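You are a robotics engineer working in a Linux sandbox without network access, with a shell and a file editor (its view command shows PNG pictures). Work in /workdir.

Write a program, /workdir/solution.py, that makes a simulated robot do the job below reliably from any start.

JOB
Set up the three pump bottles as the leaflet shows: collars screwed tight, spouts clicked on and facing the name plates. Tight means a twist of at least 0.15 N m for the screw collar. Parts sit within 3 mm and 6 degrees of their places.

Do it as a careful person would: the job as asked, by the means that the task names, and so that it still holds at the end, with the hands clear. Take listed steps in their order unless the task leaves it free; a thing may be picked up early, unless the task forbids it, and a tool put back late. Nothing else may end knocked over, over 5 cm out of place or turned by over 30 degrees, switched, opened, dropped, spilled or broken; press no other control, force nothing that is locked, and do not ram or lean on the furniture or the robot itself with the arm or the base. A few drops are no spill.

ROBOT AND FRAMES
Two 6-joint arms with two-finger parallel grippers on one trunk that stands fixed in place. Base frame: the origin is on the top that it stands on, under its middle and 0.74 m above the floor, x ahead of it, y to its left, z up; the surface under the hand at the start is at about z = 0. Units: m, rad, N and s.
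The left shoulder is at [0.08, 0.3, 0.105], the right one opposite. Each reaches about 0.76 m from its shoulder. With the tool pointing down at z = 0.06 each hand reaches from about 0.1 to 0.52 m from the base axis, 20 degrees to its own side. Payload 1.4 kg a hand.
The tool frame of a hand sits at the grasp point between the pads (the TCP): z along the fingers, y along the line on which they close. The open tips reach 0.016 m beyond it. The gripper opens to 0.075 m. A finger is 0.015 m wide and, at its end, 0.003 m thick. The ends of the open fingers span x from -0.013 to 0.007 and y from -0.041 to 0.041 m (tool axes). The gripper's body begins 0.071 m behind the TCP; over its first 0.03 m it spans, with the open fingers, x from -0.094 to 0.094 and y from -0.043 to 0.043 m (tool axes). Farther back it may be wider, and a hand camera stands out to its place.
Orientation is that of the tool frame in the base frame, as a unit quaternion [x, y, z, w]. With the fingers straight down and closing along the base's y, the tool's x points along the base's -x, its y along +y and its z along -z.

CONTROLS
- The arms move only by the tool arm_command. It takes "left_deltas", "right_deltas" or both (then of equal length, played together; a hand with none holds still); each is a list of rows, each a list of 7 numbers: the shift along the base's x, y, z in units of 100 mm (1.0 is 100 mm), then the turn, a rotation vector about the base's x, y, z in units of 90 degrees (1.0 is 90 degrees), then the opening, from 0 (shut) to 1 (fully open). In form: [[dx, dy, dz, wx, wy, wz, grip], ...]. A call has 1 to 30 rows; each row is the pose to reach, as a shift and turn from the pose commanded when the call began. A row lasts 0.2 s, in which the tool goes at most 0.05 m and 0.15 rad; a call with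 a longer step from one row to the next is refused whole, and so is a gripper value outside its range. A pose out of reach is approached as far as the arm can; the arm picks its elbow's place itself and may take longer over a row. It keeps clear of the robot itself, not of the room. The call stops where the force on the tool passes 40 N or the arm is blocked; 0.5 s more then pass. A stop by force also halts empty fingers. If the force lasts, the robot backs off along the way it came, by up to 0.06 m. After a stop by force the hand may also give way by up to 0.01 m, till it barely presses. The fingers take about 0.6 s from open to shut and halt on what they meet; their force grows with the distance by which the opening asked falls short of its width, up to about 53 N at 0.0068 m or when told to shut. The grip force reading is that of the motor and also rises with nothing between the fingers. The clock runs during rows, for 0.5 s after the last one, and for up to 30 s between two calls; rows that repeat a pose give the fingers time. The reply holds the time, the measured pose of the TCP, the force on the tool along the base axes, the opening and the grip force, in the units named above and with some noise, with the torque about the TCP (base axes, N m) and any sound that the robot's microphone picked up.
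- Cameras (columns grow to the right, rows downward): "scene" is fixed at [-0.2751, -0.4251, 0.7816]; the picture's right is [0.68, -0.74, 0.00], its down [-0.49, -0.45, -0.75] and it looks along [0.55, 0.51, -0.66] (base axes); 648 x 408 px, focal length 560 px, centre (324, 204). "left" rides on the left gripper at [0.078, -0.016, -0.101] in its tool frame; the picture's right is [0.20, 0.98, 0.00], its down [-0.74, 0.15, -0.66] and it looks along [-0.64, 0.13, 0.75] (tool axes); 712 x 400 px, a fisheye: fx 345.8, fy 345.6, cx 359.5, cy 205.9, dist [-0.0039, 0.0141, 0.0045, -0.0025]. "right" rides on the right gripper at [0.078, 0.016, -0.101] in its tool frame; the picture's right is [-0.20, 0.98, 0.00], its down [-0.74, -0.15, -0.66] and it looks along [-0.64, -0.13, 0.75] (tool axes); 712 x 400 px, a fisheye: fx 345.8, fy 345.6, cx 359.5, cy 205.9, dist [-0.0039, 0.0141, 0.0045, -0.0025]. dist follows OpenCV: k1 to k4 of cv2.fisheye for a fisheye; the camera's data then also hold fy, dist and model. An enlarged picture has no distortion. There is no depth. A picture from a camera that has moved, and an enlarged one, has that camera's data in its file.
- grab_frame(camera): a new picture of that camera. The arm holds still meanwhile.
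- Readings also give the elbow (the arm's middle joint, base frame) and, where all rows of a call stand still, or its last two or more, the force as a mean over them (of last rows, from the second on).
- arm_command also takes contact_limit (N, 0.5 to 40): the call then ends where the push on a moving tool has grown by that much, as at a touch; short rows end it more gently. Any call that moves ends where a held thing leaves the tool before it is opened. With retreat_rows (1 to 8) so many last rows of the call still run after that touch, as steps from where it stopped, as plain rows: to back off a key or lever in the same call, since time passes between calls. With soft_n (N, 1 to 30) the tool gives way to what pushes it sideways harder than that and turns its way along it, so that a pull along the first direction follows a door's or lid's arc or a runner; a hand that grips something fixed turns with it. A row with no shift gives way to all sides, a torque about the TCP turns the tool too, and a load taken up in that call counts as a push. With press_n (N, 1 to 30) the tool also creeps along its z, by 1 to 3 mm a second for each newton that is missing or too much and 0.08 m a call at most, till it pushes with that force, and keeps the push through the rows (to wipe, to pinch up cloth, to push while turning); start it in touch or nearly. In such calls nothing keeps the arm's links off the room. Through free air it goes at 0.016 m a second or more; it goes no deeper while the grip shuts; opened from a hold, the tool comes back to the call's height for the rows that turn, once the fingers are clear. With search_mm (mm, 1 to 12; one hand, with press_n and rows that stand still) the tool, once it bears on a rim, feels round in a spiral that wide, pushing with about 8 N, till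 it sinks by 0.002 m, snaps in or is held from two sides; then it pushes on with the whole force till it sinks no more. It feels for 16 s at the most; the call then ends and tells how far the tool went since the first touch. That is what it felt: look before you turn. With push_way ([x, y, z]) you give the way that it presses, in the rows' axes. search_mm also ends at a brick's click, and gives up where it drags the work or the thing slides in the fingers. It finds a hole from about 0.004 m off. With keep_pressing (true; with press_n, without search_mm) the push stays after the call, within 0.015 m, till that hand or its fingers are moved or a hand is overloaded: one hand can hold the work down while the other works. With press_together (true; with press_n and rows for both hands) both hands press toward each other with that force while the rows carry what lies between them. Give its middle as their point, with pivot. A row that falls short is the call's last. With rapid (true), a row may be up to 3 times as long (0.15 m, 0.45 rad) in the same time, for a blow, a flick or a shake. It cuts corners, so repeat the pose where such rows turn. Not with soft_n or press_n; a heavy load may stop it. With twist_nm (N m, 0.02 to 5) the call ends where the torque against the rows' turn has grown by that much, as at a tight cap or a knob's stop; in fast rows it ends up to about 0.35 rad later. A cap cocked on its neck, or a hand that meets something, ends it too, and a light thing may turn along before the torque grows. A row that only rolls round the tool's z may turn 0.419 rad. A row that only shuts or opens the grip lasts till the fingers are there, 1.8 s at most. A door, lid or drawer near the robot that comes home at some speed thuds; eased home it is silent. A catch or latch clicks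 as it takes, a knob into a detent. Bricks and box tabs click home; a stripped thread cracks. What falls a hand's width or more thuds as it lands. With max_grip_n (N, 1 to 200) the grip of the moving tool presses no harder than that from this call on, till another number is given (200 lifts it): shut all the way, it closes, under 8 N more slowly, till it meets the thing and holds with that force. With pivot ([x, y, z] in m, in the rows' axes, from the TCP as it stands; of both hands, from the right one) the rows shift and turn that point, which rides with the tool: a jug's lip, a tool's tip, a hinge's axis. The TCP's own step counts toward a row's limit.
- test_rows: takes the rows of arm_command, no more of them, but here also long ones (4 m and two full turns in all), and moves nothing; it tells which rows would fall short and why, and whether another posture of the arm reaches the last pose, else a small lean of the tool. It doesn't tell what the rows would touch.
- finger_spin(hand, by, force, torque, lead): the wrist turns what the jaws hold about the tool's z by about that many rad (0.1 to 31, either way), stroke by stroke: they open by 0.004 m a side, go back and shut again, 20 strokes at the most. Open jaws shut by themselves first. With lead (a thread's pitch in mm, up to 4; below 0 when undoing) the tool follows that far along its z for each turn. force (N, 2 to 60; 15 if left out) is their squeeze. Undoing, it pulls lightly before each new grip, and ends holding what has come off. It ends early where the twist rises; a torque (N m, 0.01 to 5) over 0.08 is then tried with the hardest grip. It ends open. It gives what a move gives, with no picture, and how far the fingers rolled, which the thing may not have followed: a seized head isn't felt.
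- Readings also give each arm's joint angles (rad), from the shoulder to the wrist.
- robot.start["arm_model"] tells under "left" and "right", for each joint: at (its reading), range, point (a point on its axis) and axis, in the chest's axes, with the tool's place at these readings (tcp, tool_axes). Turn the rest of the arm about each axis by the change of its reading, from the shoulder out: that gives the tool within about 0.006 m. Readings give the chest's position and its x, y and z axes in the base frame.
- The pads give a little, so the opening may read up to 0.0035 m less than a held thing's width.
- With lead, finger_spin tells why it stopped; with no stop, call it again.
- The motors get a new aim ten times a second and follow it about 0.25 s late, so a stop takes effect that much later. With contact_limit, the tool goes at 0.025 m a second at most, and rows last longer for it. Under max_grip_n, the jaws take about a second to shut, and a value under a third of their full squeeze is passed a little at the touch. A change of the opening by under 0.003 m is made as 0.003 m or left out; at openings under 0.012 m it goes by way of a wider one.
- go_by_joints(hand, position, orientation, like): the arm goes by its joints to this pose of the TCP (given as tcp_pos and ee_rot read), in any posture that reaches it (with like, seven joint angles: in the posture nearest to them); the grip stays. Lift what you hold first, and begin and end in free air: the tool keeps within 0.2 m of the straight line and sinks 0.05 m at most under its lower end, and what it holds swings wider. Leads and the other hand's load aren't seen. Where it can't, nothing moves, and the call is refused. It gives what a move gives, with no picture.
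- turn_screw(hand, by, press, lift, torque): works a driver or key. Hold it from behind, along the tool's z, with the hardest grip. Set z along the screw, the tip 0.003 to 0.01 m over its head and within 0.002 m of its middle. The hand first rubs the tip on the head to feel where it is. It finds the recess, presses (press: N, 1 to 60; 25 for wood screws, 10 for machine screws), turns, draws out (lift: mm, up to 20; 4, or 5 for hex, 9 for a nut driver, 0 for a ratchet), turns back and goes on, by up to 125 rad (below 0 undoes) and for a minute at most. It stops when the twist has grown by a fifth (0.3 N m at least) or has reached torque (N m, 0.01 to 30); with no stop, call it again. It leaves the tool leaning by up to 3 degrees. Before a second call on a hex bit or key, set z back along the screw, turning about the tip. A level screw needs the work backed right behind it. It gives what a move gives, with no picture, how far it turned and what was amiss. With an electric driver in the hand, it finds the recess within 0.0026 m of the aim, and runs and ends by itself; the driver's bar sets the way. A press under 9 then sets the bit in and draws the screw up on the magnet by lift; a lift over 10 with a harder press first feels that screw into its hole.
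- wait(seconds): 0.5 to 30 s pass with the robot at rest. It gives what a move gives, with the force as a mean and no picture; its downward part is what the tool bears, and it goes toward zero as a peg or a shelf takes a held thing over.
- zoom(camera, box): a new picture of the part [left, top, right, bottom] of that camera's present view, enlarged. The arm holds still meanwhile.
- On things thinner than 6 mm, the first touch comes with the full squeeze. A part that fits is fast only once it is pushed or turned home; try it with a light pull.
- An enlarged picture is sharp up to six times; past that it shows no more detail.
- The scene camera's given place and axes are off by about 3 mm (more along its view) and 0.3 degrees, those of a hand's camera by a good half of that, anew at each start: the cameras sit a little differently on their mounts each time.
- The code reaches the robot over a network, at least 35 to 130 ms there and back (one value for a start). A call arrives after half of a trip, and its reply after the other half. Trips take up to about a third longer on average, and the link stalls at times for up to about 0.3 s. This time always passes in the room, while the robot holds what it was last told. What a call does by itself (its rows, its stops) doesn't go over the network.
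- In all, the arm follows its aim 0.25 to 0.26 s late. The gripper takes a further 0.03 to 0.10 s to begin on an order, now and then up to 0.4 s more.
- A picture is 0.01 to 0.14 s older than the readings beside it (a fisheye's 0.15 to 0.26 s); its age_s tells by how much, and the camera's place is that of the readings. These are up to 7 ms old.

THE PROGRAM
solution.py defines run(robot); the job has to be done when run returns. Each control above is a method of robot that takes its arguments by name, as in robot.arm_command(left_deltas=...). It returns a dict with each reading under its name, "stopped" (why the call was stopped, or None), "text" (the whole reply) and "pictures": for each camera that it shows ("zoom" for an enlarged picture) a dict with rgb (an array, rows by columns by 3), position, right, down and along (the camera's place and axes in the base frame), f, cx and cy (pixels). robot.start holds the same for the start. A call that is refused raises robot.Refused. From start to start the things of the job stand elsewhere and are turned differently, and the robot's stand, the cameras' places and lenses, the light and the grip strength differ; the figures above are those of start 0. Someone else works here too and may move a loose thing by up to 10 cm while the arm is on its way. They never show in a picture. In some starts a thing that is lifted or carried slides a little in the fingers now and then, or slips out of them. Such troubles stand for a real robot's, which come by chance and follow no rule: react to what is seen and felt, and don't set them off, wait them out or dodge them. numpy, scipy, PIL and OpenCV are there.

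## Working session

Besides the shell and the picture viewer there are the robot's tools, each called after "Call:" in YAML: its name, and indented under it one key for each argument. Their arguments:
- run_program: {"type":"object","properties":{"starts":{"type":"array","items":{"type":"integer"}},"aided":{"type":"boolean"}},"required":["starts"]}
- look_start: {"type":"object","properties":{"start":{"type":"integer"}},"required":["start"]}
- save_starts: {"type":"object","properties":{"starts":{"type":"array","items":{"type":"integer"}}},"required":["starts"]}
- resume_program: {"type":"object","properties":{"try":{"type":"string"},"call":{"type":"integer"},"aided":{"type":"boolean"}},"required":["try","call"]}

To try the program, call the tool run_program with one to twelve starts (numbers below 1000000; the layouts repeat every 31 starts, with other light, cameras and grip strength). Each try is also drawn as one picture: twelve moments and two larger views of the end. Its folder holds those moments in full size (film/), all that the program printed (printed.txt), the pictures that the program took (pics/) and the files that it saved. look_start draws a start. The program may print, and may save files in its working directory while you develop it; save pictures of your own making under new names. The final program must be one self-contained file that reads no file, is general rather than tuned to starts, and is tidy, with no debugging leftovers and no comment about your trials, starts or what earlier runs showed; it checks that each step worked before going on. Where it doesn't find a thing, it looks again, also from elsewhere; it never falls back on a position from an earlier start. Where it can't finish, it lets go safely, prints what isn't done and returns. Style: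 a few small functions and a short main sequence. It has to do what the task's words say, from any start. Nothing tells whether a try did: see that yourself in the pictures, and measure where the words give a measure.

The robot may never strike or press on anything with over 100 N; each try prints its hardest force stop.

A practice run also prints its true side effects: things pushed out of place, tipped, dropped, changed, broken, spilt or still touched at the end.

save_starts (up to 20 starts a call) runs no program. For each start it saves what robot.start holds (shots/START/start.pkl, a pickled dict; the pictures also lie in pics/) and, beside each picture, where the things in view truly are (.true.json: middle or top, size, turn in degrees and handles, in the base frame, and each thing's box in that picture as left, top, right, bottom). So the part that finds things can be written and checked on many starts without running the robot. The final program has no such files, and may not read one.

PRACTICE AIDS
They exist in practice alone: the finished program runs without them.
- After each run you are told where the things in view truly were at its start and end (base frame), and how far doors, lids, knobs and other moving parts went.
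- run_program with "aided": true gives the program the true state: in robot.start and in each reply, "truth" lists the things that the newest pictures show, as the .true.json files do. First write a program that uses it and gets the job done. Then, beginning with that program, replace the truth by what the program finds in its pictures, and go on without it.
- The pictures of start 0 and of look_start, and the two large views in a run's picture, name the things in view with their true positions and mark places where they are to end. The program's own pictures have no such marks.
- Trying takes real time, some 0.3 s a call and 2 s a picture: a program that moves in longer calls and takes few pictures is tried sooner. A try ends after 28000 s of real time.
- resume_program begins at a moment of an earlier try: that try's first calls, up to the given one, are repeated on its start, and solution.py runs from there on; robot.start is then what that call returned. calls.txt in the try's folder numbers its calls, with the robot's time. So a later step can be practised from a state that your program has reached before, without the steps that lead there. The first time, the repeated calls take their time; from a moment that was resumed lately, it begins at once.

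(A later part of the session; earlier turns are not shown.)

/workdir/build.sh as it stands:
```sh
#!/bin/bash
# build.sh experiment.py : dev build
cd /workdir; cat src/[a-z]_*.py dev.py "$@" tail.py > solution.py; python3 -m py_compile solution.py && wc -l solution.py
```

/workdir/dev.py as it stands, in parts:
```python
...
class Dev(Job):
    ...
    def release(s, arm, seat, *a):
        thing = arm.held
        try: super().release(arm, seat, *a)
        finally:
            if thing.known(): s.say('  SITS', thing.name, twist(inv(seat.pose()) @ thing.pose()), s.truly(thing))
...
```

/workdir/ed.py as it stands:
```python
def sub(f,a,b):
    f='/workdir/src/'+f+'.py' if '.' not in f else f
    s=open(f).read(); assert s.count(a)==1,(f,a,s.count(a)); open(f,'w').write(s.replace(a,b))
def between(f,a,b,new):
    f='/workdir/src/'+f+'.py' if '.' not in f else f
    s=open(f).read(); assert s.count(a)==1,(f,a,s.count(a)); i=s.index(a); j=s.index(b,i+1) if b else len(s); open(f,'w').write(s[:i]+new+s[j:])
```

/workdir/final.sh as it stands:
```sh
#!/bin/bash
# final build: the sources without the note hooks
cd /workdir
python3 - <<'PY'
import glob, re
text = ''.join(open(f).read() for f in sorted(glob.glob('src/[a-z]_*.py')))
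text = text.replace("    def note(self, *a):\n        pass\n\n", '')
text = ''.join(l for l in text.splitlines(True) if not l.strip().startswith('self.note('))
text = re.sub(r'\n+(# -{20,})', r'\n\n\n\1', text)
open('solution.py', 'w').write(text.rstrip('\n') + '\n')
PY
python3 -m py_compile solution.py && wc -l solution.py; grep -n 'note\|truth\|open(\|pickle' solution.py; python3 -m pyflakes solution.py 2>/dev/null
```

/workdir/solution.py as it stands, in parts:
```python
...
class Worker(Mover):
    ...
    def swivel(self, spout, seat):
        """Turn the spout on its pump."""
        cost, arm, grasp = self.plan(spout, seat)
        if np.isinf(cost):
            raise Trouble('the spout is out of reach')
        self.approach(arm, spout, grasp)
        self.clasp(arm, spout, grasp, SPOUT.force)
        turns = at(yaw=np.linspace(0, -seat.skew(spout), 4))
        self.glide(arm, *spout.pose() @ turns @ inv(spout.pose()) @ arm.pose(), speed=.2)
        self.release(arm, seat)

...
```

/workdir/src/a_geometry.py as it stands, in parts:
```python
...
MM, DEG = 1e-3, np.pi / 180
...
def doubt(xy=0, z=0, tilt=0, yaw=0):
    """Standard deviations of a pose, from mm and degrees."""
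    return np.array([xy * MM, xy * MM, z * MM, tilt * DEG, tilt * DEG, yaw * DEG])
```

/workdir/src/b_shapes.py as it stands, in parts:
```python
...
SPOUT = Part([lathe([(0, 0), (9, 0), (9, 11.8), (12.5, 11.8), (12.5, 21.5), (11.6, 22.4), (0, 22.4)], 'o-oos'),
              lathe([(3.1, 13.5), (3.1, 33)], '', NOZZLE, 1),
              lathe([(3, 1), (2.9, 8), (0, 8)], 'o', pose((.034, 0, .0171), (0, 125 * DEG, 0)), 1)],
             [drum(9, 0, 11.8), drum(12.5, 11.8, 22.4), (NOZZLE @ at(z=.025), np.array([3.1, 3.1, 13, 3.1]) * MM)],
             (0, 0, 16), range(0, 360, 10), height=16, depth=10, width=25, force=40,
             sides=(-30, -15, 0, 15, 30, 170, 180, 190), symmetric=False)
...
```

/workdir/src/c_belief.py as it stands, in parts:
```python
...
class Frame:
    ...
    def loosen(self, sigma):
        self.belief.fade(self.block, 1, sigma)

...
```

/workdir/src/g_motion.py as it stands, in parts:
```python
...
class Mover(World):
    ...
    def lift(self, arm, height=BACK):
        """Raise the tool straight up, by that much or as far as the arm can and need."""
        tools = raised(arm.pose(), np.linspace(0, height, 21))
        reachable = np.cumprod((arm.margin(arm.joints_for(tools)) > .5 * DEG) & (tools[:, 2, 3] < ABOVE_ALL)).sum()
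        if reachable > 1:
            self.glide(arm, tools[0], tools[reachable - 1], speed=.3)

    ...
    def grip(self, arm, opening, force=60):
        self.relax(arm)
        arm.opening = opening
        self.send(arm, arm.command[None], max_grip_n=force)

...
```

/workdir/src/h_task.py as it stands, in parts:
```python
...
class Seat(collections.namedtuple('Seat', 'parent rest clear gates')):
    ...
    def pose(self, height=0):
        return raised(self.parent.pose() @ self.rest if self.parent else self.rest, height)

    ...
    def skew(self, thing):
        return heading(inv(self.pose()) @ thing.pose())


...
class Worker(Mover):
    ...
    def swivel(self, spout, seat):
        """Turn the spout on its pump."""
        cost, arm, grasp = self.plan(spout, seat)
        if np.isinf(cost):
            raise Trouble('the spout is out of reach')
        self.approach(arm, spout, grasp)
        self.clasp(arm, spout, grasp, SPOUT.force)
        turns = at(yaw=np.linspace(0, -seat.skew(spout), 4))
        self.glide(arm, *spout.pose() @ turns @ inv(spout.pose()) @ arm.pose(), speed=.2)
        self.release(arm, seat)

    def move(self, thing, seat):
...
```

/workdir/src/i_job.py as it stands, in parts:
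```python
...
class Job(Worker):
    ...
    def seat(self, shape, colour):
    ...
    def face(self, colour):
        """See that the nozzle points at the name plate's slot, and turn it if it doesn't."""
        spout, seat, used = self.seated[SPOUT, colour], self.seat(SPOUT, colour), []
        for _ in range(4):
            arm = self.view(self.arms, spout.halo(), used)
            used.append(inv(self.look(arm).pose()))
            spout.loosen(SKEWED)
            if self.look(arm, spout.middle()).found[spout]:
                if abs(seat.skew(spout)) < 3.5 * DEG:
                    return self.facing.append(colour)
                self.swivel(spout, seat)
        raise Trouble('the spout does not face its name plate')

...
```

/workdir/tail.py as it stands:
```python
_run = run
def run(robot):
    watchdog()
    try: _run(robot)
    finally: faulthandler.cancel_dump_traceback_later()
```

```bash
cd /workdir && cat src/f_world* && sed -n 90,214p src/b_shapes.py
```

```text
# ---------------------------------------------------------------- what is where

TINTS = {'blue': (-.25, .27), 'cream': (.08, -.16), 'red': (.65, -.15)}
ON_TABLE, SEATED, SURPRISE = doubt(8, .05, .05, 5), doubt(1, .7, .5, 2), doubt(4, 4, .8, .8)
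PUSHED, NUDGED, SLID = doubt(8, .5, .1, 8), doubt(1, 1, 4, 2), doubt(3, 12, 6, 4)
SKEWED, COCKED = doubt(.5, yaw=9), np.array([0, 3 * MM, 5 * MM, 12 * DEG, 0, 0])


class Trouble(Exception):
    """A step did not work, maybe since a thing is missing."""

    def __init__(self, text, missing=None):
        super().__init__(text)
        self.missing = missing


class World:
    def __init__(self, robot):
        self.robot, self.belief, self.rng = robot, Belief(), np.random.default_rng(0)
        self.arms = [Arm(self.belief, robot.start, name) for name in ('left', 'right')]
        self.scene = Frame(self.belief, None, camera_pose(robot.start['pictures']['scene']), doubt(3, 5, .3, .3))
        self.lenses = {name: Picture(data) for name, data in robot.start['pictures'].items()}
        self.tray, self.rack, self.leaflet = self.things = [
            Thing(self.belief, name, shape) for name, shape in (('tray', TRAY), ('rack', RACK), ('leaflet', LEAFLET))]
        self.bottles, self.pumps, self.collars, self.spouts, self.plates = self.kinds = [
            [Thing(self.belief, name, shape) for _ in POCKETS] for name, shape in
            (('bottle', BOTTLE), ('pump', PUMP), ('collar', COLLAR), ('spout', SPOUT), ('name plate', PLATE))]
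        self.things += sum(self.kinds, [])
        self.body, self.home = POLE + [(at(*arm.points[0, :2]) @ place, size) for arm in self.arms for place, size in FOOT], None
        for pump, hole, plate, slot in zip(self.pumps, RACK_HOLES, self.plates, RACK_SLOTS):
            pump.put(self.rack, hole, doubt(.7, .3, .5, 0))
            plate.put(self.rack, slot, doubt(.6, .3, .3, 1))

    def ask(self, control, **arguments):
        try:
            return getattr(self.robot, control)(**arguments)
        except self.robot.Refused as refusal:
            raise Trouble(f'{control} was refused: {refusal}')

    def known(self):
        return [thing for thing in self.things if thing.known()]

    def lost(self):
        return [thing for thing in self.things if thing.rest is None]

    def lose(self, thing):
        """Forget where the thing is.  It will be sought together with all that it bears."""
        load = [(other.seen_from(thing)(), other.shape) for other in self.known() if other.base() is thing]
        thing.sought = thing.shape.fallen or thing.shape
        if len(load) > 1:
            thing.sought = Shape([turned(T, shape.edges) for T, shape in load],
                                 [(T @ place, size) for T, shape in load for place, size in shape.solids],
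                                 thing.shape.middle / MM, heading(thing.pose()) / DEG + np.arange(-40, 41, 4))
        thing.rest = thing.parent = None

    def solids(self, *without):
        solids = self.body + [solid for thing in self.known() if thing not in without for solid in thing.solids()]
        return solids + [(self.home @ place, size) for place, size in NEIGHBOURS if self.home is not None]

    def region(self):
        """Low and high corner of the table's part where the things of the job may be."""
        return np.array([[.05, -.55], [.55, .45]]) if self.home is None else TABLE + self.home[:2, 3]

    def shoot(self, arm=None, point=None, radius=.05):
        """A picture from an arm's camera or the scene's, enlarged around a point if one is given."""
        name, camera = (arm.name, arm.camera) if arm else ('scene', self.scene)
        lens = self.lenses[name]
        if point is None:
            data = self.ask('grab_frame', camera=name)['pictures'][name]
        else:
            spot = apply(inv(camera.pose()), point[None])
            half = np.clip(radius * lens.f / norm(spot), 60 if arm else 34, 195) * np.array([1 if arm else 1.588, 1])
            centre = lens.project(spot)[0].clip(half, lens.size - half)
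            data = self.ask('zoom', camera=name, box=np.r_[centre - half, centre + half].tolist())['pictures']['zoom']
        picture = Picture(data)
        aim = inv((arm.read_pose if arm else np.eye(4)) @ camera.rest) @ camera_pose(data)
        picture.arm, picture.pose = arm, lambda X=None: camera.pose(X) @ aim
        self.block_view(picture)
        table = apply(inv(picture.pose()), lattice(self.region(), .015))
        table = table[picture.sees(table)]
        if point is None and len(table) > 300:
            lens.white = np.median(picture.tints(table), 0)
        picture.white = lens.white
        return picture

    def block_view(self, picture, thing=None):
        balls = np.vstack([arm.balls(arm.q, arm.width) for arm in self.arms if thing not in arm.fingers])
        picture.block(inv(picture.pose()), self.solids(thing), balls)

    def measure(self, picture, thing, slack=None):
        """Fit the thing and take that in if it agrees.  True, False, or None where too little of it shows.

        With slack, it may lie that much farther off if it agrees clearly better there; a held thing hardly rises."""
        if not picture.inside(apply(thing.seen_from(picture)(), thing.shape.edges[::7, :3])).any():
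            return None
        T, J = self.belief.linear(thing.seen_from(picture))
        self.block_view(picture, thing)
        visible, S = partial(picture.visible, thing.shape), J @ self.belief.P @ J.T
        fit = picture.fit(visible, T, S)
        if slack is not None and fit and fit.agreement < .87:
            slack = slack * (thing.shape.seen if fit.agreement > .62 else 1)
            wide = picture.fit(visible, T, S + J[:, thing.block] * slack ** 2 @ J[:, thing.block].T)
            self.note(picture, thing, T, J, None, fit); self.note(picture, thing, T, J, slack, wide)
            if (wide and wide.agreement > max(.6, min(fit.agreement + .25, fit.agreement / 2 + .52)) and wide.shown > .7 * fit.shown
                    and (thing.parent not in self.arms or wide.twist[2] < .008)):
                thing.loosen(slack)
                fit = wide
        self.note(picture, thing, T, J, None, fit)
        if fit is None or fit.agreement < .5:
            return False if fit and fit.shown > .4 else None
        self.belief.fuse(J, fit.H, fit.b)
        if fit.shown > .4 and np.any(picture.white) and thing.shape in (BOTTLE, PLATE):
            thing.tints.append(np.median(picture.tints(apply(thing.seen_from(picture)(), thing.shape.balls[:, :3])), 0))
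        return True

    def align(self, picture):
        """Find a hand camera's pose from all things at once, which is safer than from any one."""
        arm, edges = picture.arm, []
        for thing in self.known():
            if thing not in (arm.held, self.leaflet):
                self.block_view(picture, thing)
                seen, _ = picture.visible(thing.shape, thing.seen_from(picture)(), 100)
                edges.append(turned(thing.seen_from(self.tray)(), seen))
        edges = np.vstack(edges)
        T, J = self.belief.linear(self.tray.seen_from(picture))
        S, slack = J @ self.belief.P @ J.T, J[:, arm.wobble] * SURPRISE
        fit = picture.fit(lambda T: (edges[picture.inside(apply(T, edges[:, :3]))], 1), T, S + slack @ slack.T)
        self.note(picture, self.tray, T, J, None, fit)
        if fit and fit.agreement > .55:
            if fit.twist @ np.linalg.solve(np.eye(6) + fit.H @ S, fit.H @ fit.twist) > 30:
                self.belief.fade(arm.wobble, 1, SURPRISE)
            self.belief.fuse(J, fit.H, fit.b)

    def note(self, *a):
        pass

    def look(self, arm=None, point=None, radius=.07, slacks={}):
        """Refine everything from a new picture, which keeps for each thing whether it was there."""
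        picture = self.shoot(arm, point, radius)
        if arm and point is None and self.tray.known():
            self.align(picture)
        things = (arm.fingers if arm else []) + [thing for thing in self.known() if thing is not self.leaflet]
        slacks = ({self.tray: PUSHED, self.rack: PUSHED} if point is None else {arm and arm.held: SLID}) | slacks
        picture.found = {thing: self.measure(picture, thing, slacks.get(thing)) for thing in things}
        for thing, verdict in picture.found.items():
            thing.misses = 0 if verdict else thing.misses + (verdict is False)
        return picture

    def candidates(self, picture, shape, region):
        """Free places where the picture shows the shape, as (merit, pose), best first."""
        self.block_view(picture)
        view, ranked, solids = inv(picture.pose()), [], self.solids(None if shape.upright else self.tray)
        for T in picture.scan(shape, view, region):
            J = self.belief.linear(lambda X: inv(picture.pose(X)) @ T)[1] * (self.home is None)
            fit = picture.fit(partial(picture.visible, shape), view @ T, J @ self.belief.P @ J.T + shape.loose)
            if fit and fit.shown > .4 and (shape is LEAFLET or gaps(placed(T, shape.balls), solids).min() > -.008):
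                twist_found = fit.twist * ([1, 1, 0, 0, 0, 1] if shape.upright else 1)
                ranked.append((fit.agreement * min(1, fit.shown + .3), T @ moved(twist_found)))
        return sorted(ranked, key=lambda candidate: -candidate[0])

    def identify(self, arm, point):
        """Take an enlarged picture of the place and see which of the lost parts is there."""
        picture, best = self.shoot(arm, point, .06), (.7, None, None)
        for thing in {thing.shape: thing for thing in self.lost() if isinstance(thing.shape, Part)}.values():
            for agreement, T in self.candidates(picture, thing.shape, point[:2] + [[-.02], [.02]])[:1]:
                best = (agreement, T, thing) if agreement > best[0] else best
        if best[2]:
            best[2].tints = []
            best[2].put(None, best[1], ON_TABLE)
            self.measure(picture, best[2])

    def discover(self, picture):
        """Search the picture for all that is lost, the big things first."""
        for thing, needed in (self.tray, .76), (self.rack, .8), (self.leaflet, .62):
            if not thing.known() and (thing is self.tray or self.tray.known()):
                region = self.home[:2, 3] + [[.12, -.15], [.26, .15]] if thing is self.leaflet else self.region()
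                for merit, T in self.candidates(picture, thing.sought, region)[:1]:
                    if merit > (needed if thing.sought is thing.shape else .6):
                        thing.put(None, T, ON_TABLE)
                        self.measure(picture, thing)
                        self.home = T if self.home is None else self.home
        for shape in BOTTLE, COLLAR, SPOUT:
            def wanted():
                return all(isinstance(thing.shape, Part) for thing in self.lost()) and shape in [thing.shape for thing in self.lost()]
            for merit, T in self.candidates(picture, shape, self.region()) if wanted() else []:
                if merit > .45 and wanted() and gaps(placed(T, shape.balls), self.solids()).min() > -.008:
                    self.identify(picture.arm, apply(T, shape.middle[None])[0])

    def traces(self, picture, thing, region):
        """Candidates for a fallen thing, by its colour if it has one."""
        return self.candidates(picture.around(np.median(thing.tints, 0)) if thing.tints else picture, thing.sought, region)

    @staticmethod
    def reconcile(shots, shape, T):
        """Fit a guess to each of the pictures in turn, twice.  Returns how well it then agrees, and the pose."""
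        S, merits = shape.loose, []
        for picture, view in shots * 2:
            fit = picture.fit(partial(picture.visible, shape), view @ T, S)
            merits.append(fit.agreement * min(1, fit.shown + .5) if fit else 0)
            if fit:
                T, S = T @ moved(fit.twist), inv(inv(S) + fit.H) + np.diag(doubt(1.2, 1.2, .3, .3) ** 2)
        return np.mean(merits[len(shots):]), T

    def covered(self, picture, points):
        """Where a small part would have shown whole in the picture."""
        self.block_view(picture)
        view = inv(picture.pose())
        near = norm(apply(view, points), axis=1) < 2 * picture.pose()[2, 3]
        return near & np.all([picture.sees(apply(view, points + .012 * side)) for side in FACES[:16:4]], 0)

    @staticmethod
    def by_colour(things):
        """The three things in the order of the pockets."""
        return min(itertools.permutations(things), key=lambda order: sum(
            norm(np.median(thing.tints, 0) - TINTS[colour]) ** 2 for colour, thing in zip(POCKETS, order) if thing.tints))


LOOSE, FALLEN = doubt(3, 1, .3, 4), doubt(7, 7, 7, 10)


class Shape:
    """Edges for the cameras, solids for the planner, and the yaws (degrees) to try when searching."""
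    seen, step, loose, upright, fallen = 1, 3 * MM, np.diag(LOOSE ** 2), True, None

    def __init__(self, edges, solids, middle=(0, 0, 0), yaws=(0,)):
        self.edges, self.solids, self.middle = np.vstack(edges), solids, np.array(middle) * MM
        self.radius = norm(self.edges[:, :3] - self.middle, axis=1).max()
        self.rests, self.centre, self.outlines = at(yaw=np.array(yaws) * DEG), np.eye(4), {}
        self.balls = np.vstack([self.filled(*solid) for solid in solids] + [np.zeros((0, 4))])

    @staticmethod
    def filled(place, size):
        r = max(size[:3].min(), size[:3].max() / 6)
        spans = [np.linspace(r - half, half - r, int(half / r + .7)) if half > 1.3 * r else [0] for half in size[:3]]
        centres = apply(place, np.array(list(itertools.product(*spans))))
        return np.c_[centres, np.full(len(centres), r)]

    def facing(self, eye):
        """The edges that show from there: sharp ones and outlines."""
        view = eye - self.edges[:, :3]
        first, second = (view * self.edges[:, 6:9]).sum(1) > 0, (view * self.edges[:, 9:12]).sum(1) > 0
        edges = self.edges[np.where(self.edges[:, 12] > 0, first | second, first ^ second)]
        return edges[~hidden(eye, edges[:, :3], self.solids, -.6 * MM)]

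    def outline(self, eye):
        """Ninety of the edges that show from about there."""
        side = tuple((8 * unit(eye - self.middle)).round())
        if side not in self.outlines:
            edges = self.facing(eye)
            self.outlines[side] = edges[np.linspace(0, len(edges) - 1, 90).astype(int)]
        return self.outlines[side]

    def tipped(self, yaw, tilt, roll=0):
        """The shape's pose when it is turned so and touches the table, with its middle over the origin."""
        T = at(yaw=yaw) @ pose(turn=np.asarray(tilt)[..., None] * [0, 1, 0]) @ at(yaw=roll) @ pose(-self.middle)
        return raised(T, -apply(T, self.edges[:, :3])[..., 2].min(-1))

    def tumbled(self, tilts, rolls):
        """A copy that is sought at these tilts and rolls (degrees), on the table and on the tray."""
        shape = copy.copy(self)
        yaw, tilt, roll = np.array(list(itertools.product(range(0, 360, 15), tilts, rolls))).T
        rests, pivot = self.tipped(yaw * DEG, tilt * DEG, roll * DEG), pose(self.middle)
        shape.rests = np.vstack([rests, raised(rests[(roll == 0) & (tilt < 100)], .03)])
        spread = twist(pivot @ moved(1e-3 * np.diag(FALLEN)) @ inv(pivot)) / 1e-3
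        shape.step, shape.loose, shape.upright = 5 * MM, spread.T @ spread, False
        return shape


class Part(Shape):
    """A shape that is handled: the grip is at a height over its foot, that deep beyond the TCP, and that far aside.

    The hand aims as if the part stood with the lean, and lifts it by the rise.  What its camera can't tell
    of the held part's pose is not seen, and taken to stay as it was gripped."""
    loose = np.diag(doubt(3, 1, .3, 8) ** 2)

    def __init__(self, *shape, height, depth, width, force, sides, symmetric, slack=18, rise=45,
                 aside=0, lean=(0, 0, 0), seen=1):
        super().__init__(*shape)
        self.least, self.width, self.gape, self.rise = np.array([max(width - 5, .5), width, width + slack, rise]) * MM
        self.centre, self.force, self.symmetric, self.seen = at(z=height * MM), force, symmetric, np.array(seen)
        self.round = symmetric and len(sides) > 4
        self.turns = at(yaw=np.array(sides if symmetric else [0]) * DEG)
        self.lean = self.centre @ pose(turn=np.array(lean) * DEG) @ inv(self.centre)
        grasps = self.centre @ at(yaw=np.array(sides) * DEG) @ at(aside * MM) @ pointing(0, np.r_[TILTS, STEEP][:, None])
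        low = raised(grasps[len(TILTS):], -min(28, .4 * height) * MM)
        self.grasps = np.vstack([grasps @ at(z=-depth * MM), low @ at(z=-max(8, depth) * MM)])


# The hand's tilts against a part's axis.  The steep ones are for what lies, and also grip nearer to its foot.
TILTS = np.array([-45, -30, -15, 0, 10, 20, 30, 36, 42, 47, 52, 60, 75]) * DEG
STEEP = np.array([-132, -120, -105, -90, -75, -60, -52, 90, 105, 120, 132, 141]) * DEG
SIDES = np.arange(16) * np.pi / 8
FACES = np.vstack([np.c_[np.cos(SIDES), np.sin(SIDES), np.zeros(16)], [[0, 0, 1], [0, 0, -1]]])
FINGER = (-58, -69, 26.6, 3.5, .6), (-35, -49, 17, 2.4, .6), (-12, -30, 7.6, 1.3, .6), (14.6, -5.4, 2.8, 0, 1)
TRAY_TOP = 33.7
POCKETS = {'blue': 75, 'cream': 0, 'red': -75}
TRAY = Shape([block(100, 230, TRAY_TOP, step=4)]
             + [rim(a, b, r, at(x * MM, y * MM, TRAY_TOP * MM)) for y in POCKETS.values()
                for a, b, r, x in ((52.2, 52.2, 4, 14), (5.4, 45.6, 1.5, -37))],
             [prism(100, 230, 0, 0, TRAY_TOP)], (0, 0, 30), range(-9, 10, 3))
RACK = Shape([block(180, 88, 18, at(y=-.0185), 6), block(180, 40, 98, at(y=.0425), 6)],
             [prism(180, 85, 0, 0, 18, y=-20), prism(180, 36, 0, 0, 98, y=44.5)], (0, 0, 18), range(-30, 31, 3))
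RACK_HOLES, RACK_SLOTS = at([-.062, 0, .062], .0424, .01), at([-.062, 0, .062], -.0297, .008)
BOTTLE = Part([loft([ring(49 - 2 * d, 49 - 2 * d, 5.6 - d, z, 4) for d, z in
                     ((3, 0), (1, 0), (0, 1.5), (0, 86.5), (1, 88), (3, 88))], 'oooo', step=4),
               lathe([(11.4, 91), (11.4, 103), (10.4, 104), (8, 104), (8, 103.5)], 'oos')],
              [prism(49, 49, 5.6, 0, 88), drum(11.4, 88, 104)], (0, 0, 60), range(0, 90, 10),
              height=72, depth=0, width=49, force=40, sides=range(0, 360, 90), symmetric=True)
PUMP = Part([lathe([(0, 0), (2.4, 0), (2.4, 52), (7, 62), (7, 88), (11.2, 88), (11.2, 90), (6.9, 90), (6.9, 104),
                    (4, 104), (4, 123.2), (3.2, 124), (0, 124)], 'o-o-os-s-oo')],
            [drum(2.4, 0, 62), drum(6.9, 62, 104), drum(11.2, 88, 90), drum(4, 104, 124)], (0, 0, 95),
            height=100.5, depth=10, width=13.8, force=40, sides=range(0, 360, 15), symmetric=True, rise=100)
COLLAR = Part([lathe([(12.5, .5), (12.5, 0), (15.7, 0), (15.7, 15.9), (14.9, 16.7), (7.3, 16.7), (7.3, 16.2)], 'ssoss')],
              [drum(15.7, 0, 16.7)], (0, 0, 10),
              height=11, depth=10, width=31.4, force=25, sides=range(0, 360, 15), symmetric=True)
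NOZZLE = pose((0, 0, .0171), (0, 90 * DEG, 0))
SPOUT = Part([lathe([(0, 0), (9, 0), (9, 11.8), (12.5, 11.8), (12.5, 21.5), (11.6, 22.4), (0, 22.4)], 'o-oos'),
              lathe([(3.1, 13.5), (3.1, 33)], '', NOZZLE, 1),
              lathe([(3, 1), (2.9, 8), (0, 8)], 'o', pose((.034, 0, .0171), (0, 125 * DEG, 0)), 1)],
             [drum(9, 0, 11.8), drum(12.5, 11.8, 22.4), (NOZZLE @ at(z=.025), np.array([3.1, 3.1, 13, 3.1]) * MM)],
             (0, 0, 16), range(0, 360, 10), height=16, depth=10, width=25, force=40,
             sides=(-30, -15, 0, 15, 30, 170, 180, 190), symmetric=False)
PLATE = Part([block(4, 43.8, 31.8)], [prism(4, 43.8, 0, 0, 31.8)], (0, 0, 20),
             height=27, depth=10, width=43.8, force=30, sides=(0,), symmetric=False, slack=10,
             lean=(6, 0, 3), seen=(1, 1, 1, 1, 0, 1))
PLATE_BY_FACES = Part([PLATE.edges], PLATE.solids, (0, 0, 20), height=26, depth=10, width=4, force=50,
                      sides=(90, 270), symmetric=False, slack=11, aside=11, seen=(1, 1, 0, 0, 0, 1))
BOTTLE.fallen = BOTTLE.tumbled((0, 20, 45, 70, 90, 110, 128, 150, 180), (0, 30, 60))
PUMP.fallen = PUMP.tumbled((68, 84, 100), [0])
COLLAR.fallen = COLLAR.tumbled((0, 90, 180), [0])
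LEAN = pose((0, 0, .006), (0, 30 * DEG, 0))
LEAFLET = Shape([block(.1, w, h, LEAN @ at(0, y * MM, z * MM), 12) for w, h, y, z in
                 ((420, 297, 0, 0), (200, 257, 100, 8), (200, 257, 0, 8), (400, 129, 0, 8), (90, 40, -150, 42))],
                [(LEAN @ at(.021, 0, .145), np.array([.02, .21, .152, 0]))], (60, 0, 100), np.arange(-6, 7, 1.5))
POLE = [drum(51, 0, 40), drum(36, 40, 95), (pose((-.078, 0, .31), (0, -18 * DEG, 0)), np.array([.02, .02, .26, .02]))]
FOOT = [prism(72, 220, 0, 0, 40)]
# Beside the tray's part of the table stand the things of other jobs, on the left with their leaflet.
NEIGHBOURS = [prism(328, 800, 25, 0, 66, 36, 733), prism(500, 800, 0, 0, 45, -50, -850),
              (at(.2, .68) @ LEAFLET.solids[0][0], LEAFLET.solids[0][1])]
TABLE = np.array([[-.37, -.41], [.27, .45]])
```

```bash
cd /workdir && python3 - <<'PY'
from ed import *
sub('h_task', '''        """Turn the spout on its pump."""''', '''        """Turn the spout on its pump.  The bottle and the tray may follow a little."""''')
sub('h_task', '''@ arm.pose(), speed=.2)
        self.release(arm, seat)
''', '''@ arm.pose(), speed=.2, push=4)
        self.grip(arm, SPOUT.gape)
        self.lift(arm)
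        seat.parent.parent.loosen(doubt(.5, 0, 0, 3))
        self.tray.loosen(doubt(.5, 0, 0, 1))
''')
sub('i_job', 'abs(seat.skew(spout)) < 3.5 * DEG', 'abs(seat.skew(spout)) < 4.5 * DEG')
PY
./build.sh x27.py; cat dev.py | head -80
```

```text
1954 solution.py
# ---- dev harness
import pickle, time, traceback, os, faulthandler, sys
T_BEGIN = time.time()
def watchdog(seconds=150):
    sys.stdout.flush(); faulthandler.dump_traceback_later(seconds, exit=True, file=sys.__stderr__)
    if time.time() - T_BEGIN > 5400: raise SystemExit('dev time limit')
np.set_printoptions(precision=2, suppress=True, linewidth=200)
U6 = np.array([MM] * 3 + [DEG] * 3)
class Spy:
    first, log, twists = True, [], []
    def __init__(s, robot): s.r, s.start, s.Refused, s.n, s.truth, s.t = robot, robot.start, robot.Refused, 0, [], 0
    def __getattr__(s, name):
        def call(**k):
            watchdog(1500 if s.first else 300); s.first = False; s.n += 1; r = getattr(s.r, name)(**k); watchdog(); s.t = r.get('time', s.t)
            if r.get('pictures') and 'truth' in r: s.truth = r['truth']
            if 'twist_nm' in k: h = 'left' if 'left_deltas' in k else 'right'; s.twisted = r[h + '_ft_torque'][2], r[h + '_gripper_force']; s.twists.append(s.twisted[0])
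            s.log.append((s.n, name, k, {a: b for a, b in r.items() if a not in ('pictures', 'text')}))
            extra = [l for l in r['text'].split('\n') if not l.startswith(('time', 'stops so far', 'left_', 'right_', 'chest', 'left joints allow', 'right joints allow'))]
            if extra and name not in ('zoom', 'grab_frame'): print(f'   [{s.n} {name}]', ' | '.join(extra)[:400])
            return r
        return call
_init = Trouble.__init__
def _trace(s, *a): Trouble.where = [f'{f.name}:{f.lineno}' for f in traceback.extract_stack()][-9:-1:2]; _init(s, *a)
Trouble.__init__ = _trace; Trouble.where = None
class Dev(Job):
    notes = []
    def say(s, *a):
        print(f'{s.robot.n:4d} {s.robot.t:6.1f}', *[(x / U6).round(1) if isinstance(x, np.ndarray) and x.shape == (6,) else x for x in a])
    def note(s, picture, thing, T, J, slack, fit):
        if fit: s.notes.append((thing, fit, slack is not None))
    def look(s, arm=None, point=None, radius=.07, slacks={}):
        s.notes.clear(); T0 = arm.pose() if arm else None
        held = arm and arm.held; H0 = held and held.seen_from(arm)() @ held.shape.centre
        p = super().look(arm, point, radius, slacks)
        if held:
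            d = twist(inv(H0) @ held.seen_from(arm)() @ held.shape.centre)
            if norm(d[:3]) > .003 or norm(d[3:]) > 4 * DEG: s.say('  SLID', held.name, d, s.truly(held))
        print(f'{s.robot.n:4d}   look', arm.name[0] if arm else 's', 'w' if point is None else 'z', (twist(inv(T0) @ arm.pose()) / U6).round(1) if arm else '',
              ' '.join(f"{'~' * wide}{t.name[:2]}{f.agreement*100:.0f}{'' if p.found.get(t) else '?' if p.found.get(t) is None else '!'}" for t, f, wide in s.notes))
        s.overlay(p); return p
    def overlay(s, p):
        I = p.data['rgb'][..., ::-1].copy()
        for th in (p.arm.fingers if p.arm else []) + s.known():
            T = inv(p.pose()) @ th.pose()
            if not p.inside(apply(T, th.shape.edges[::7, :3])).any(): continue
            s.block_view(p, th); E, _ = p.visible(th.shape, T, 150)
            for u in (p.outline(E, T)[0] if len(E) else []): cv2.circle(I, tuple(int(x) for x in (u * 8).round()), 6, (0, 255, 0), -1, cv2.LINE_AA, 3)
        cv2.imwrite(f'o{s.robot.n:04d}.jpg', I)
    def identify(s, arm, point):
        n = len(s.lost()); before = s.lost(); super().identify(arm, point)
        s.say('identify', (point / MM).round(), [t.name for t in before if t.rest is not None])
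    def pick(s, arm, thing, g):
        s.say('PICK', thing.name, (thing.pose()[:3, 3] / MM).round(), arm.name, 'tilt', round(np.arccos(-g[2, 2].clip(-1, 1)) / DEG), 'cpu', round(time.process_time()))
        super().pick(arm, thing, g)
    def clasp(s, arm, thing, grasp, force):
        try: super().clasp(arm, thing, grasp, force)
        finally: s.say('  clasp', twist(inv(thing.pose() @ grasp) @ arm.pose()), f'w {arm.width / MM:.1f}')
    def line_up(s, arm, seat, rim, tolerance, offset):
        super().line_up(arm, seat, rim, tolerance, offset); s.say('  lined', np.array([offset.real, offset.imag]).round(4) / MM, twist(inv(seat.pose(rim)) @ arm.held.pose()), s.truly(arm.held))
    def enter(s, arm, seat, rim, depth, play):
        try: super().enter(arm, seat, rim, depth, play)
        finally: s.say('  entered', twist(inv(seat.pose(rim)) @ arm.held.pose()), s.truly(arm.held))
    def lower(s, arm, seat):
        try: super().lower(arm, seat)
        finally: s.say('  lowered', twist(inv(seat.pose()) @ arm.held.pose()), s.felt(arm))
    def press(s, arm, push):
        super().press(arm, push); s.say('  press', push, s.felt(arm))
    def release(s, arm, seat, *a):
        thing = arm.held
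        try: super().release(arm, seat, *a)
        finally:
            if thing.known(): s.say('  SITS', thing.name, twist(inv(seat.pose()) @ thing.pose()), s.truly(thing))
    def stroke(s, arm, collar, grasp, span):
        s.robot.twists = []; t = super().stroke(arm, collar, grasp, span)
        s.say('  stroke', arm.name[0], round(span / DEG), t, 'Tz', np.array(s.robot.twists), f'left {(collar.rest[2, 3] - SCREWED) / PITCH / DEG:.0f} gap {(collar.seen_from(collar.parent)()[2, 3] - SCREWED) / MM:.1f} grip {s.robot.twisted[1]:.0f}', s.truly(collar)); return t
    def truly(s, th):
        c = th.middle()
        ts = [t for t in s.robot.truth if th.name.split()[-1] in t['name']]
        if not ts: return ''
        t = min(ts, key=lambda t: norm(np.array(t['centre']) - c))
```

Call:
run_program:
  starts: [24,51]
  aided: true

```text
start 24: the program ran to its end; ended at 773 s after 406 calls; force stops 0; side effects: none; picture: runs/056_start24/film.png
truly, at the start (base frame, m): blue square bottle middle [0.274, -0.248, 0.052], turned -99.0 degrees; white pump middle [0.446, 0.221, 0.072], turned 96.0 degrees; blue name plate middle [0.391, 0.143, 0.024], turned -84.0 degrees; cream square bottle middle [0.438, -0.209, 0.052], turned 171.0 degrees; white pump middle [0.384, 0.214, 0.072], turned 96.0 degrees; cream name plate middle [0.329, 0.136, 0.024], turned -84.0 degrees; red square bottle middle [0.448, -0.32, 0.052], turned -97.0 degrees; white pump middle [0.322, 0.208, 0.072], turned 96.0 degrees; red name plate middle [0.453, 0.149, 0.024], turned -84.0 degrees; screw collar middle [0.163, 0.176, 0.008], turned -26.0 degrees; pump spout middle [0.241, 0.172, 0.011], turned 101.0 degrees; screw collar middle [0.201, -0.115, 0.008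], turned 157.0 degrees; pump spout middle [0.467, 0.013, 0.011], turned -123.0 degrees; screw collar middle [0.236, 0.058, 0.008], turned 26.0 degrees; pump spout middle [0.139, -0.113, 0.011], turned 148.0 degrees; medium hair roller middle [0.363, 0.311, 0.031], turned 90.0 degrees
truly, at the end (base frame, m): blue square bottle middle [0.274, -0.248, 0.052], turned -99.0 degrees; white pump middle [0.446, 0.221, 0.072], turned 96.0 degrees; blue name plate middle [0.391, 0.143, 0.024], turned -84.0 degrees; cream square bottle middle [0.438, -0.209, 0.052], turned 171.0 degrees; white pump middle [0.384, 0.214, 0.072], turned 96.0 degrees; cream name plate middle [0.33, 0.137, 0.024], turned -84.0 degrees; red square bottle middle [0.354, -0.115, 0.06], turned -88.0 degrees; white pump middle [0.355, -0.115, 0.086], turned 144.0 degrees; red name plate middle [0.453, 0.149, 0.024], turned -84.0 degrees; screw collar middle [0.163, 0.176, 0.008], turned -26.0 degrees; pump spout middle [0.241, 0.172, 0.011], turned 101.0 degrees; screw collar middle [0.354, -0.115, 0.109], turned 156.0 degrees; pump spout middle [0.34, -0.115, 0.149], turned -89.0 degrees; screw collar middle [0.236, 0.058, 0.008], turned 26.0 degrees; pump spout middle [0.139, -0.113, 0.011], turned 148.0 degrees; toy duck middle [0.21, -0.52, 0.021], turned -60.0 degrees
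                                                                                                                                                                                                                                                                                                                                                                                                                                                                                                                                                                                                                                                                                                                                                                                                                                                                                                                                                                                                                                                                                                                                                                                                                                                                                                                                                                                                                                                                                                                                                                                                                                                                                                                                                                                                                                                                                                                                                                                                                                                                                                                                                                                                                                                                                                                                                                                                                                                                                                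                                                                                                  -

start 51: the program ran to its end; ended at 541 s after 274 calls; force stops 0; side effects: none; picture: runs/056_start51/film.png
truly, at the start (base frame, m): blue square bottle middle [0.446, -0.139, 0.052], turned -50.0 degrees; white pump middle [0.449, 0.231, 0.072], turned 103.0 degrees; blue name plate middle [0.405, 0.147, 0.024], turned -77.0 degrees; cream square bottle middle [0.442, -0.032, 0.052], turned -33.0 degrees; white pump middle [0.389, 0.217, 0.072], turned 103.0 degrees; cream name plate middle [0.345, 0.133, 0.024], turned -77.0 degrees; red square bottle middle [0.15, -0.177, 0.052], turned 76.0 degrees; white pump middle [0.328, 0.203, 0.072], turned 103.0 degrees; red name plate middle [0.466, 0.161, 0.024], turned -77.0 degrees; screw collar middle [0.231, -0.007, 0.008], turned -93.0 degrees; pump spout middle [0.154, 0.166, 0.011], turned 155.0 degrees; screw collar middle [0.14, 0.062, 0.008], turned -137.0 degrees; pump spout middle [0.2, -0.088, 0.011], turned -73.0 degrees; screw collar middle [0.242, 0.086, 0.008], turned 62.0 degrees; pump spout middle [0.354, -0.231, 0.011], turned 78.0 degrees; medium hair roller middle [0.363, 0.311, 0.031], turned 90.0 degrees
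truly, at the end (base frame, m): blue square bottle middle [0.446, -0.139, 0.052], turned -50.0 degrees; white pump middle [0.449, 0.231, 0.072], turned 103.0 degrees; blue name plate middle [0.405, 0.147, 0.024], turned -77.0 degrees; cream square bottle middle [0.442, -0.032, 0.052], turned -33.0 degrees; white pump middle [0.389, 0.217, 0.072], turned 103.0 degrees; cream name plate middle [0.345, 0.133, 0.024], turned -77.0 degrees; red square bottle middle [0.354, -0.115, 0.06], turned 93.0 degrees; white pump middle [0.354, -0.115, 0.086], turned 75.0 degrees; red name plate middle [0.466, 0.161, 0.024], turned -77.0 degrees; screw collar middle [0.354, -0.115, 0.109], turned -91.0 degrees; pump spout middle [0.154, 0.166, 0.011], turned 155.0 degrees; screw collar middle [0.14, 0.062, 0.008], turned -137.0 degrees; pump spout middle [0.339, -0.116, 0.149], turned -86.0 degrees; screw collar middle [0.242, 0.086, 0.008], turned 62.0 degrees; pump spout middle [0.354, -0.231, 0.011], turned 78.0 degrees; toy duck middle [0.21, -0.52, 0.021], turned -60.0 degrees
                                                                                                                                                                                                                                                                                                                                                                                                                                                                                                                                                                                                                                                                                                                                                                                                                                                                                                                                                                                                                                                                                                                                                                                                                                                                                                                                                                  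                                                                                                                                                                                                                                                                                                                                                                                                                                                                                                                                                                                                                                                                                                                                                                                                                                                                                                                                                                                                                                                                                                                                                                                                                                -
```

```bash
cd /workdir && for d in runs/056_*; do echo $d; grep -v '  look' $d/printed.txt | tail -22 | cut -c1-220; done; ./final.sh
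```

```text
runs/056_start24
 390  737.8   SWIVEL -6.3 | TRUE [ 340. -114.  149.] foot 138 yaw -94 tilt 0 est [ 351. -107.]
 396  749.3   clasp [ 0.2 -0.4 -0.3 -0.  -0.1 -0.1] w 24.6
 400  756.9   SWIVELLED -6.4 | TRUE [ 340. -114.  149.] foot 138 yaw -94 tilt 0 est [ 351. -107.]
 404  766.0   FACED -0.2 | TRUE [ 340. -115.  149.] foot 138 yaw -89 tilt 0 est [ 351. -108.]
 404  766.0 CHECKPOINT 404
FINAL blue square bottle [ 274. -248.   52.] foot 0 yaw -99 tilt 0
FINAL white pump [446. 221.  72.] foot 10 yaw 96 tilt 0
FINAL blue name plate [391. 143.  24.] foot 8 yaw -84 tilt 0
FINAL cream square bottle [ 438. -209.   52.] foot 0 yaw 171 tilt 0
FINAL white pump [384. 214.  72.] foot 10 yaw 96 tilt 0
FINAL cream name plate [330. 137.  24.] foot 8 yaw -84 tilt 0
FINAL red square bottle [ 354. -115.   60.] foot 8 yaw -88 tilt 0
FINAL white pump [ 355. -115.   86.] foot 24 yaw 144 tilt 0
FINAL red name plate [453. 149.  24.] foot 8 yaw -84 tilt 0
FINAL screw collar [163. 176.   8.] foot 0 yaw -26 tilt 0
FINAL pump spout [241. 172.  11.] foot 0 yaw 101 tilt 0
FINAL screw collar [ 354. -115.  109.] foot 101 yaw 156 tilt 0
FINAL pump spout [ 340. -115.  149.] foot 138 yaw -89 tilt 0
FINAL screw collar [236.  58.   8.] foot 0 yaw 26 tilt 0
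FINAL pump spout [ 139. -113.   11.] foot 0 yaw 148 tilt 0
 406  772.5 END cpu 164 real 848
-                                                                                                                                                                                                                           
runs/056_start51
 266  519.7   SWIVELLED -11.7 | TRUE [ 340. -114.  149.] foot 138 yaw -96 tilt 0 est [ 355. -115.]
Trouble: the spout does not face its name plate
 266  519.7   RECOVER ['_run_code:88', 'run:1953', 'insist:1840', '_face:1909']
 272  533.5   FACED 2.4 | TRUE [ 339. -116.  149.] foot 138 yaw -86 tilt 0 est [ 355. -115.]
 272  533.5 CHECKPOINT 272
FINAL blue square bottle [ 446. -139.   52.] foot 0 yaw -50 tilt 0
FINAL white pump [449. 231.  72.] foot 10 yaw 103 tilt 0
FINAL blue name plate [405. 147.  24.] foot 8 yaw -77 tilt 0
FINAL cream square bottle [442. -32.  52.] foot 0 yaw -33 tilt 0
FINAL white pump [389. 217.  72.] foot 10 yaw 103 tilt 0
FINAL cream name plate [345. 133.  24.] foot 8 yaw -77 tilt 0
FINAL red square bottle [ 354. -115.   60.] foot 8 yaw 93 tilt 0
FINAL white pump [ 354. -115.   86.] foot 24 yaw 75 tilt 0
FINAL red name plate [466. 161.  24.] foot 8 yaw -77 tilt 0
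FINAL screw collar [ 354. -115.  109.] foot 101 yaw -91 tilt 0
FINAL pump spout [154. 166.  11.] foot 0 yaw 155 tilt 0
FINAL screw collar [140.  62.   8.] foot 0 yaw -137 tilt 0
FINAL pump spout [ 339. -116.  149.] foot 138 yaw -86 tilt 0
FINAL screw collar [242.  86.   8.] foot 0 yaw 62 tilt 0
FINAL pump spout [ 354. -231.   11.] foot 0 yaw 78 tilt 0
 274  540.8 END cpu 124 real 579
-                                                                                                                                                                                                                           
1753 solution.py
445:        """Take note of what may hide things."""
```

```bash
cd /workdir && for d in runs/056_*; do echo $d; grep 'SWIVEL\|FACED\|Trouble' $d/printed.txt | cut -c1-120; done
```

```text
runs/056_start24
 317  588.3   SWIVEL -14.5 | TRUE [ 341. -112.  149.] foot 138 yaw -102 tilt 0 est [ 351. -106.]
 327  609.5   SWIVELLED -14.9 | TRUE [ 341. -112.  149.] foot 138 yaw -102 tilt 0 est [ 351. -107.]
Trouble: the spout does not face its name plate
 333  623.5   SWIVEL -7.1 | TRUE [ 341. -113.  149.] foot 138 yaw -98 tilt 0 est [ 351. -107.]
 344  649.6   SWIVELLED -7.1 | TRUE [ 341. -113.  149.] foot 138 yaw -98 tilt 0 est [ 351. -107.]
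 347  652.8   SWIVEL -6.1 | TRUE [ 340. -113.  149.] foot 138 yaw -97 tilt 0 est [ 351. -107.]
 357  671.8   SWIVELLED -6.4 | TRUE [ 340. -113.  149.] foot 138 yaw -97 tilt 0 est [ 351. -107.]
 361  681.2   SWIVEL -7.1 | TRUE [ 340. -113.  149.] foot 138 yaw -96 tilt 0 est [ 351. -107.]
 372  706.0   SWIVELLED -6.4 | TRUE [ 340. -113.  149.] foot 138 yaw -96 tilt 0 est [ 351. -107.]
 375  710.4   SWIVEL -6.6 | TRUE [ 340. -113.  149.] foot 138 yaw -95 tilt 0 est [ 351. -107.]
 385  730.8   SWIVELLED -6.2 | TRUE [ 340. -113.  149.] foot 138 yaw -95 tilt 0 est [ 351. -107.]
Trouble: the spout does not face its name plate
 390  737.8   SWIVEL -6.3 | TRUE [ 340. -114.  149.] foot 138 yaw -94 tilt 0 est [ 351. -107.]
 400  756.9   SWIVELLED -6.4 | TRUE [ 340. -114.  149.] foot 138 yaw -94 tilt 0 est [ 351. -107.]
 404  766.0   FACED -0.2 | TRUE [ 340. -115.  149.] foot 138 yaw -89 tilt 0 est [ 351. -108.]
runs/056_start51
 222  427.1   SWIVEL -14.7 | TRUE [ 340. -112.  149.] foot 138 yaw -105 tilt 0 est [ 355. -115.]
 235  455.5   SWIVELLED -14.7 | TRUE [ 340. -112.  149.] foot 138 yaw -105 tilt 0 est [ 355. -115.]
 238  459.1   SWIVEL -12.3 | TRUE [ 339. -113.  149.] foot 138 yaw -100 tilt 0 est [ 355. -115.]
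 251  482.9   SWIVELLED -12.8 | TRUE [ 339. -113.  149.] foot 138 yaw -100 tilt 0 est [ 355. -115.]
 255  493.4   SWIVEL -12.9 | TRUE [ 340. -114.  149.] foot 138 yaw -96 tilt 0 est [ 355. -116.]
 266  519.7   SWIVELLED -11.7 | TRUE [ 340. -114.  149.] foot 138 yaw -96 tilt 0 est [ 355. -115.]
Trouble: the spout does not face its name plate
 272  533.5   FACED 2.4 | TRUE [ 339. -116.  149.] foot 138 yaw -86 tilt 0 est [ 355. -115.]
```

```bash
cd /workdir && python3 - <<'PY'
from ed import *
sub('h_task', '''Turn the spout on its pump.  The bottle and the tray may follow a little.''', '''Turn the spout on its pump, by more than its skew, as the wrist gives and the bottle and the tray follow a little.''')
sub('h_task', 'np.linspace(0, -seat.skew(spout), 4)', 'np.linspace(0, -1.4 * seat.skew(spout), 4)')
PY
./final.sh; cp solution.py old/final_057.py; cp -r src old/src_057
```

```text
1753 solution.py
445:        """Take note of what may hide things."""
```

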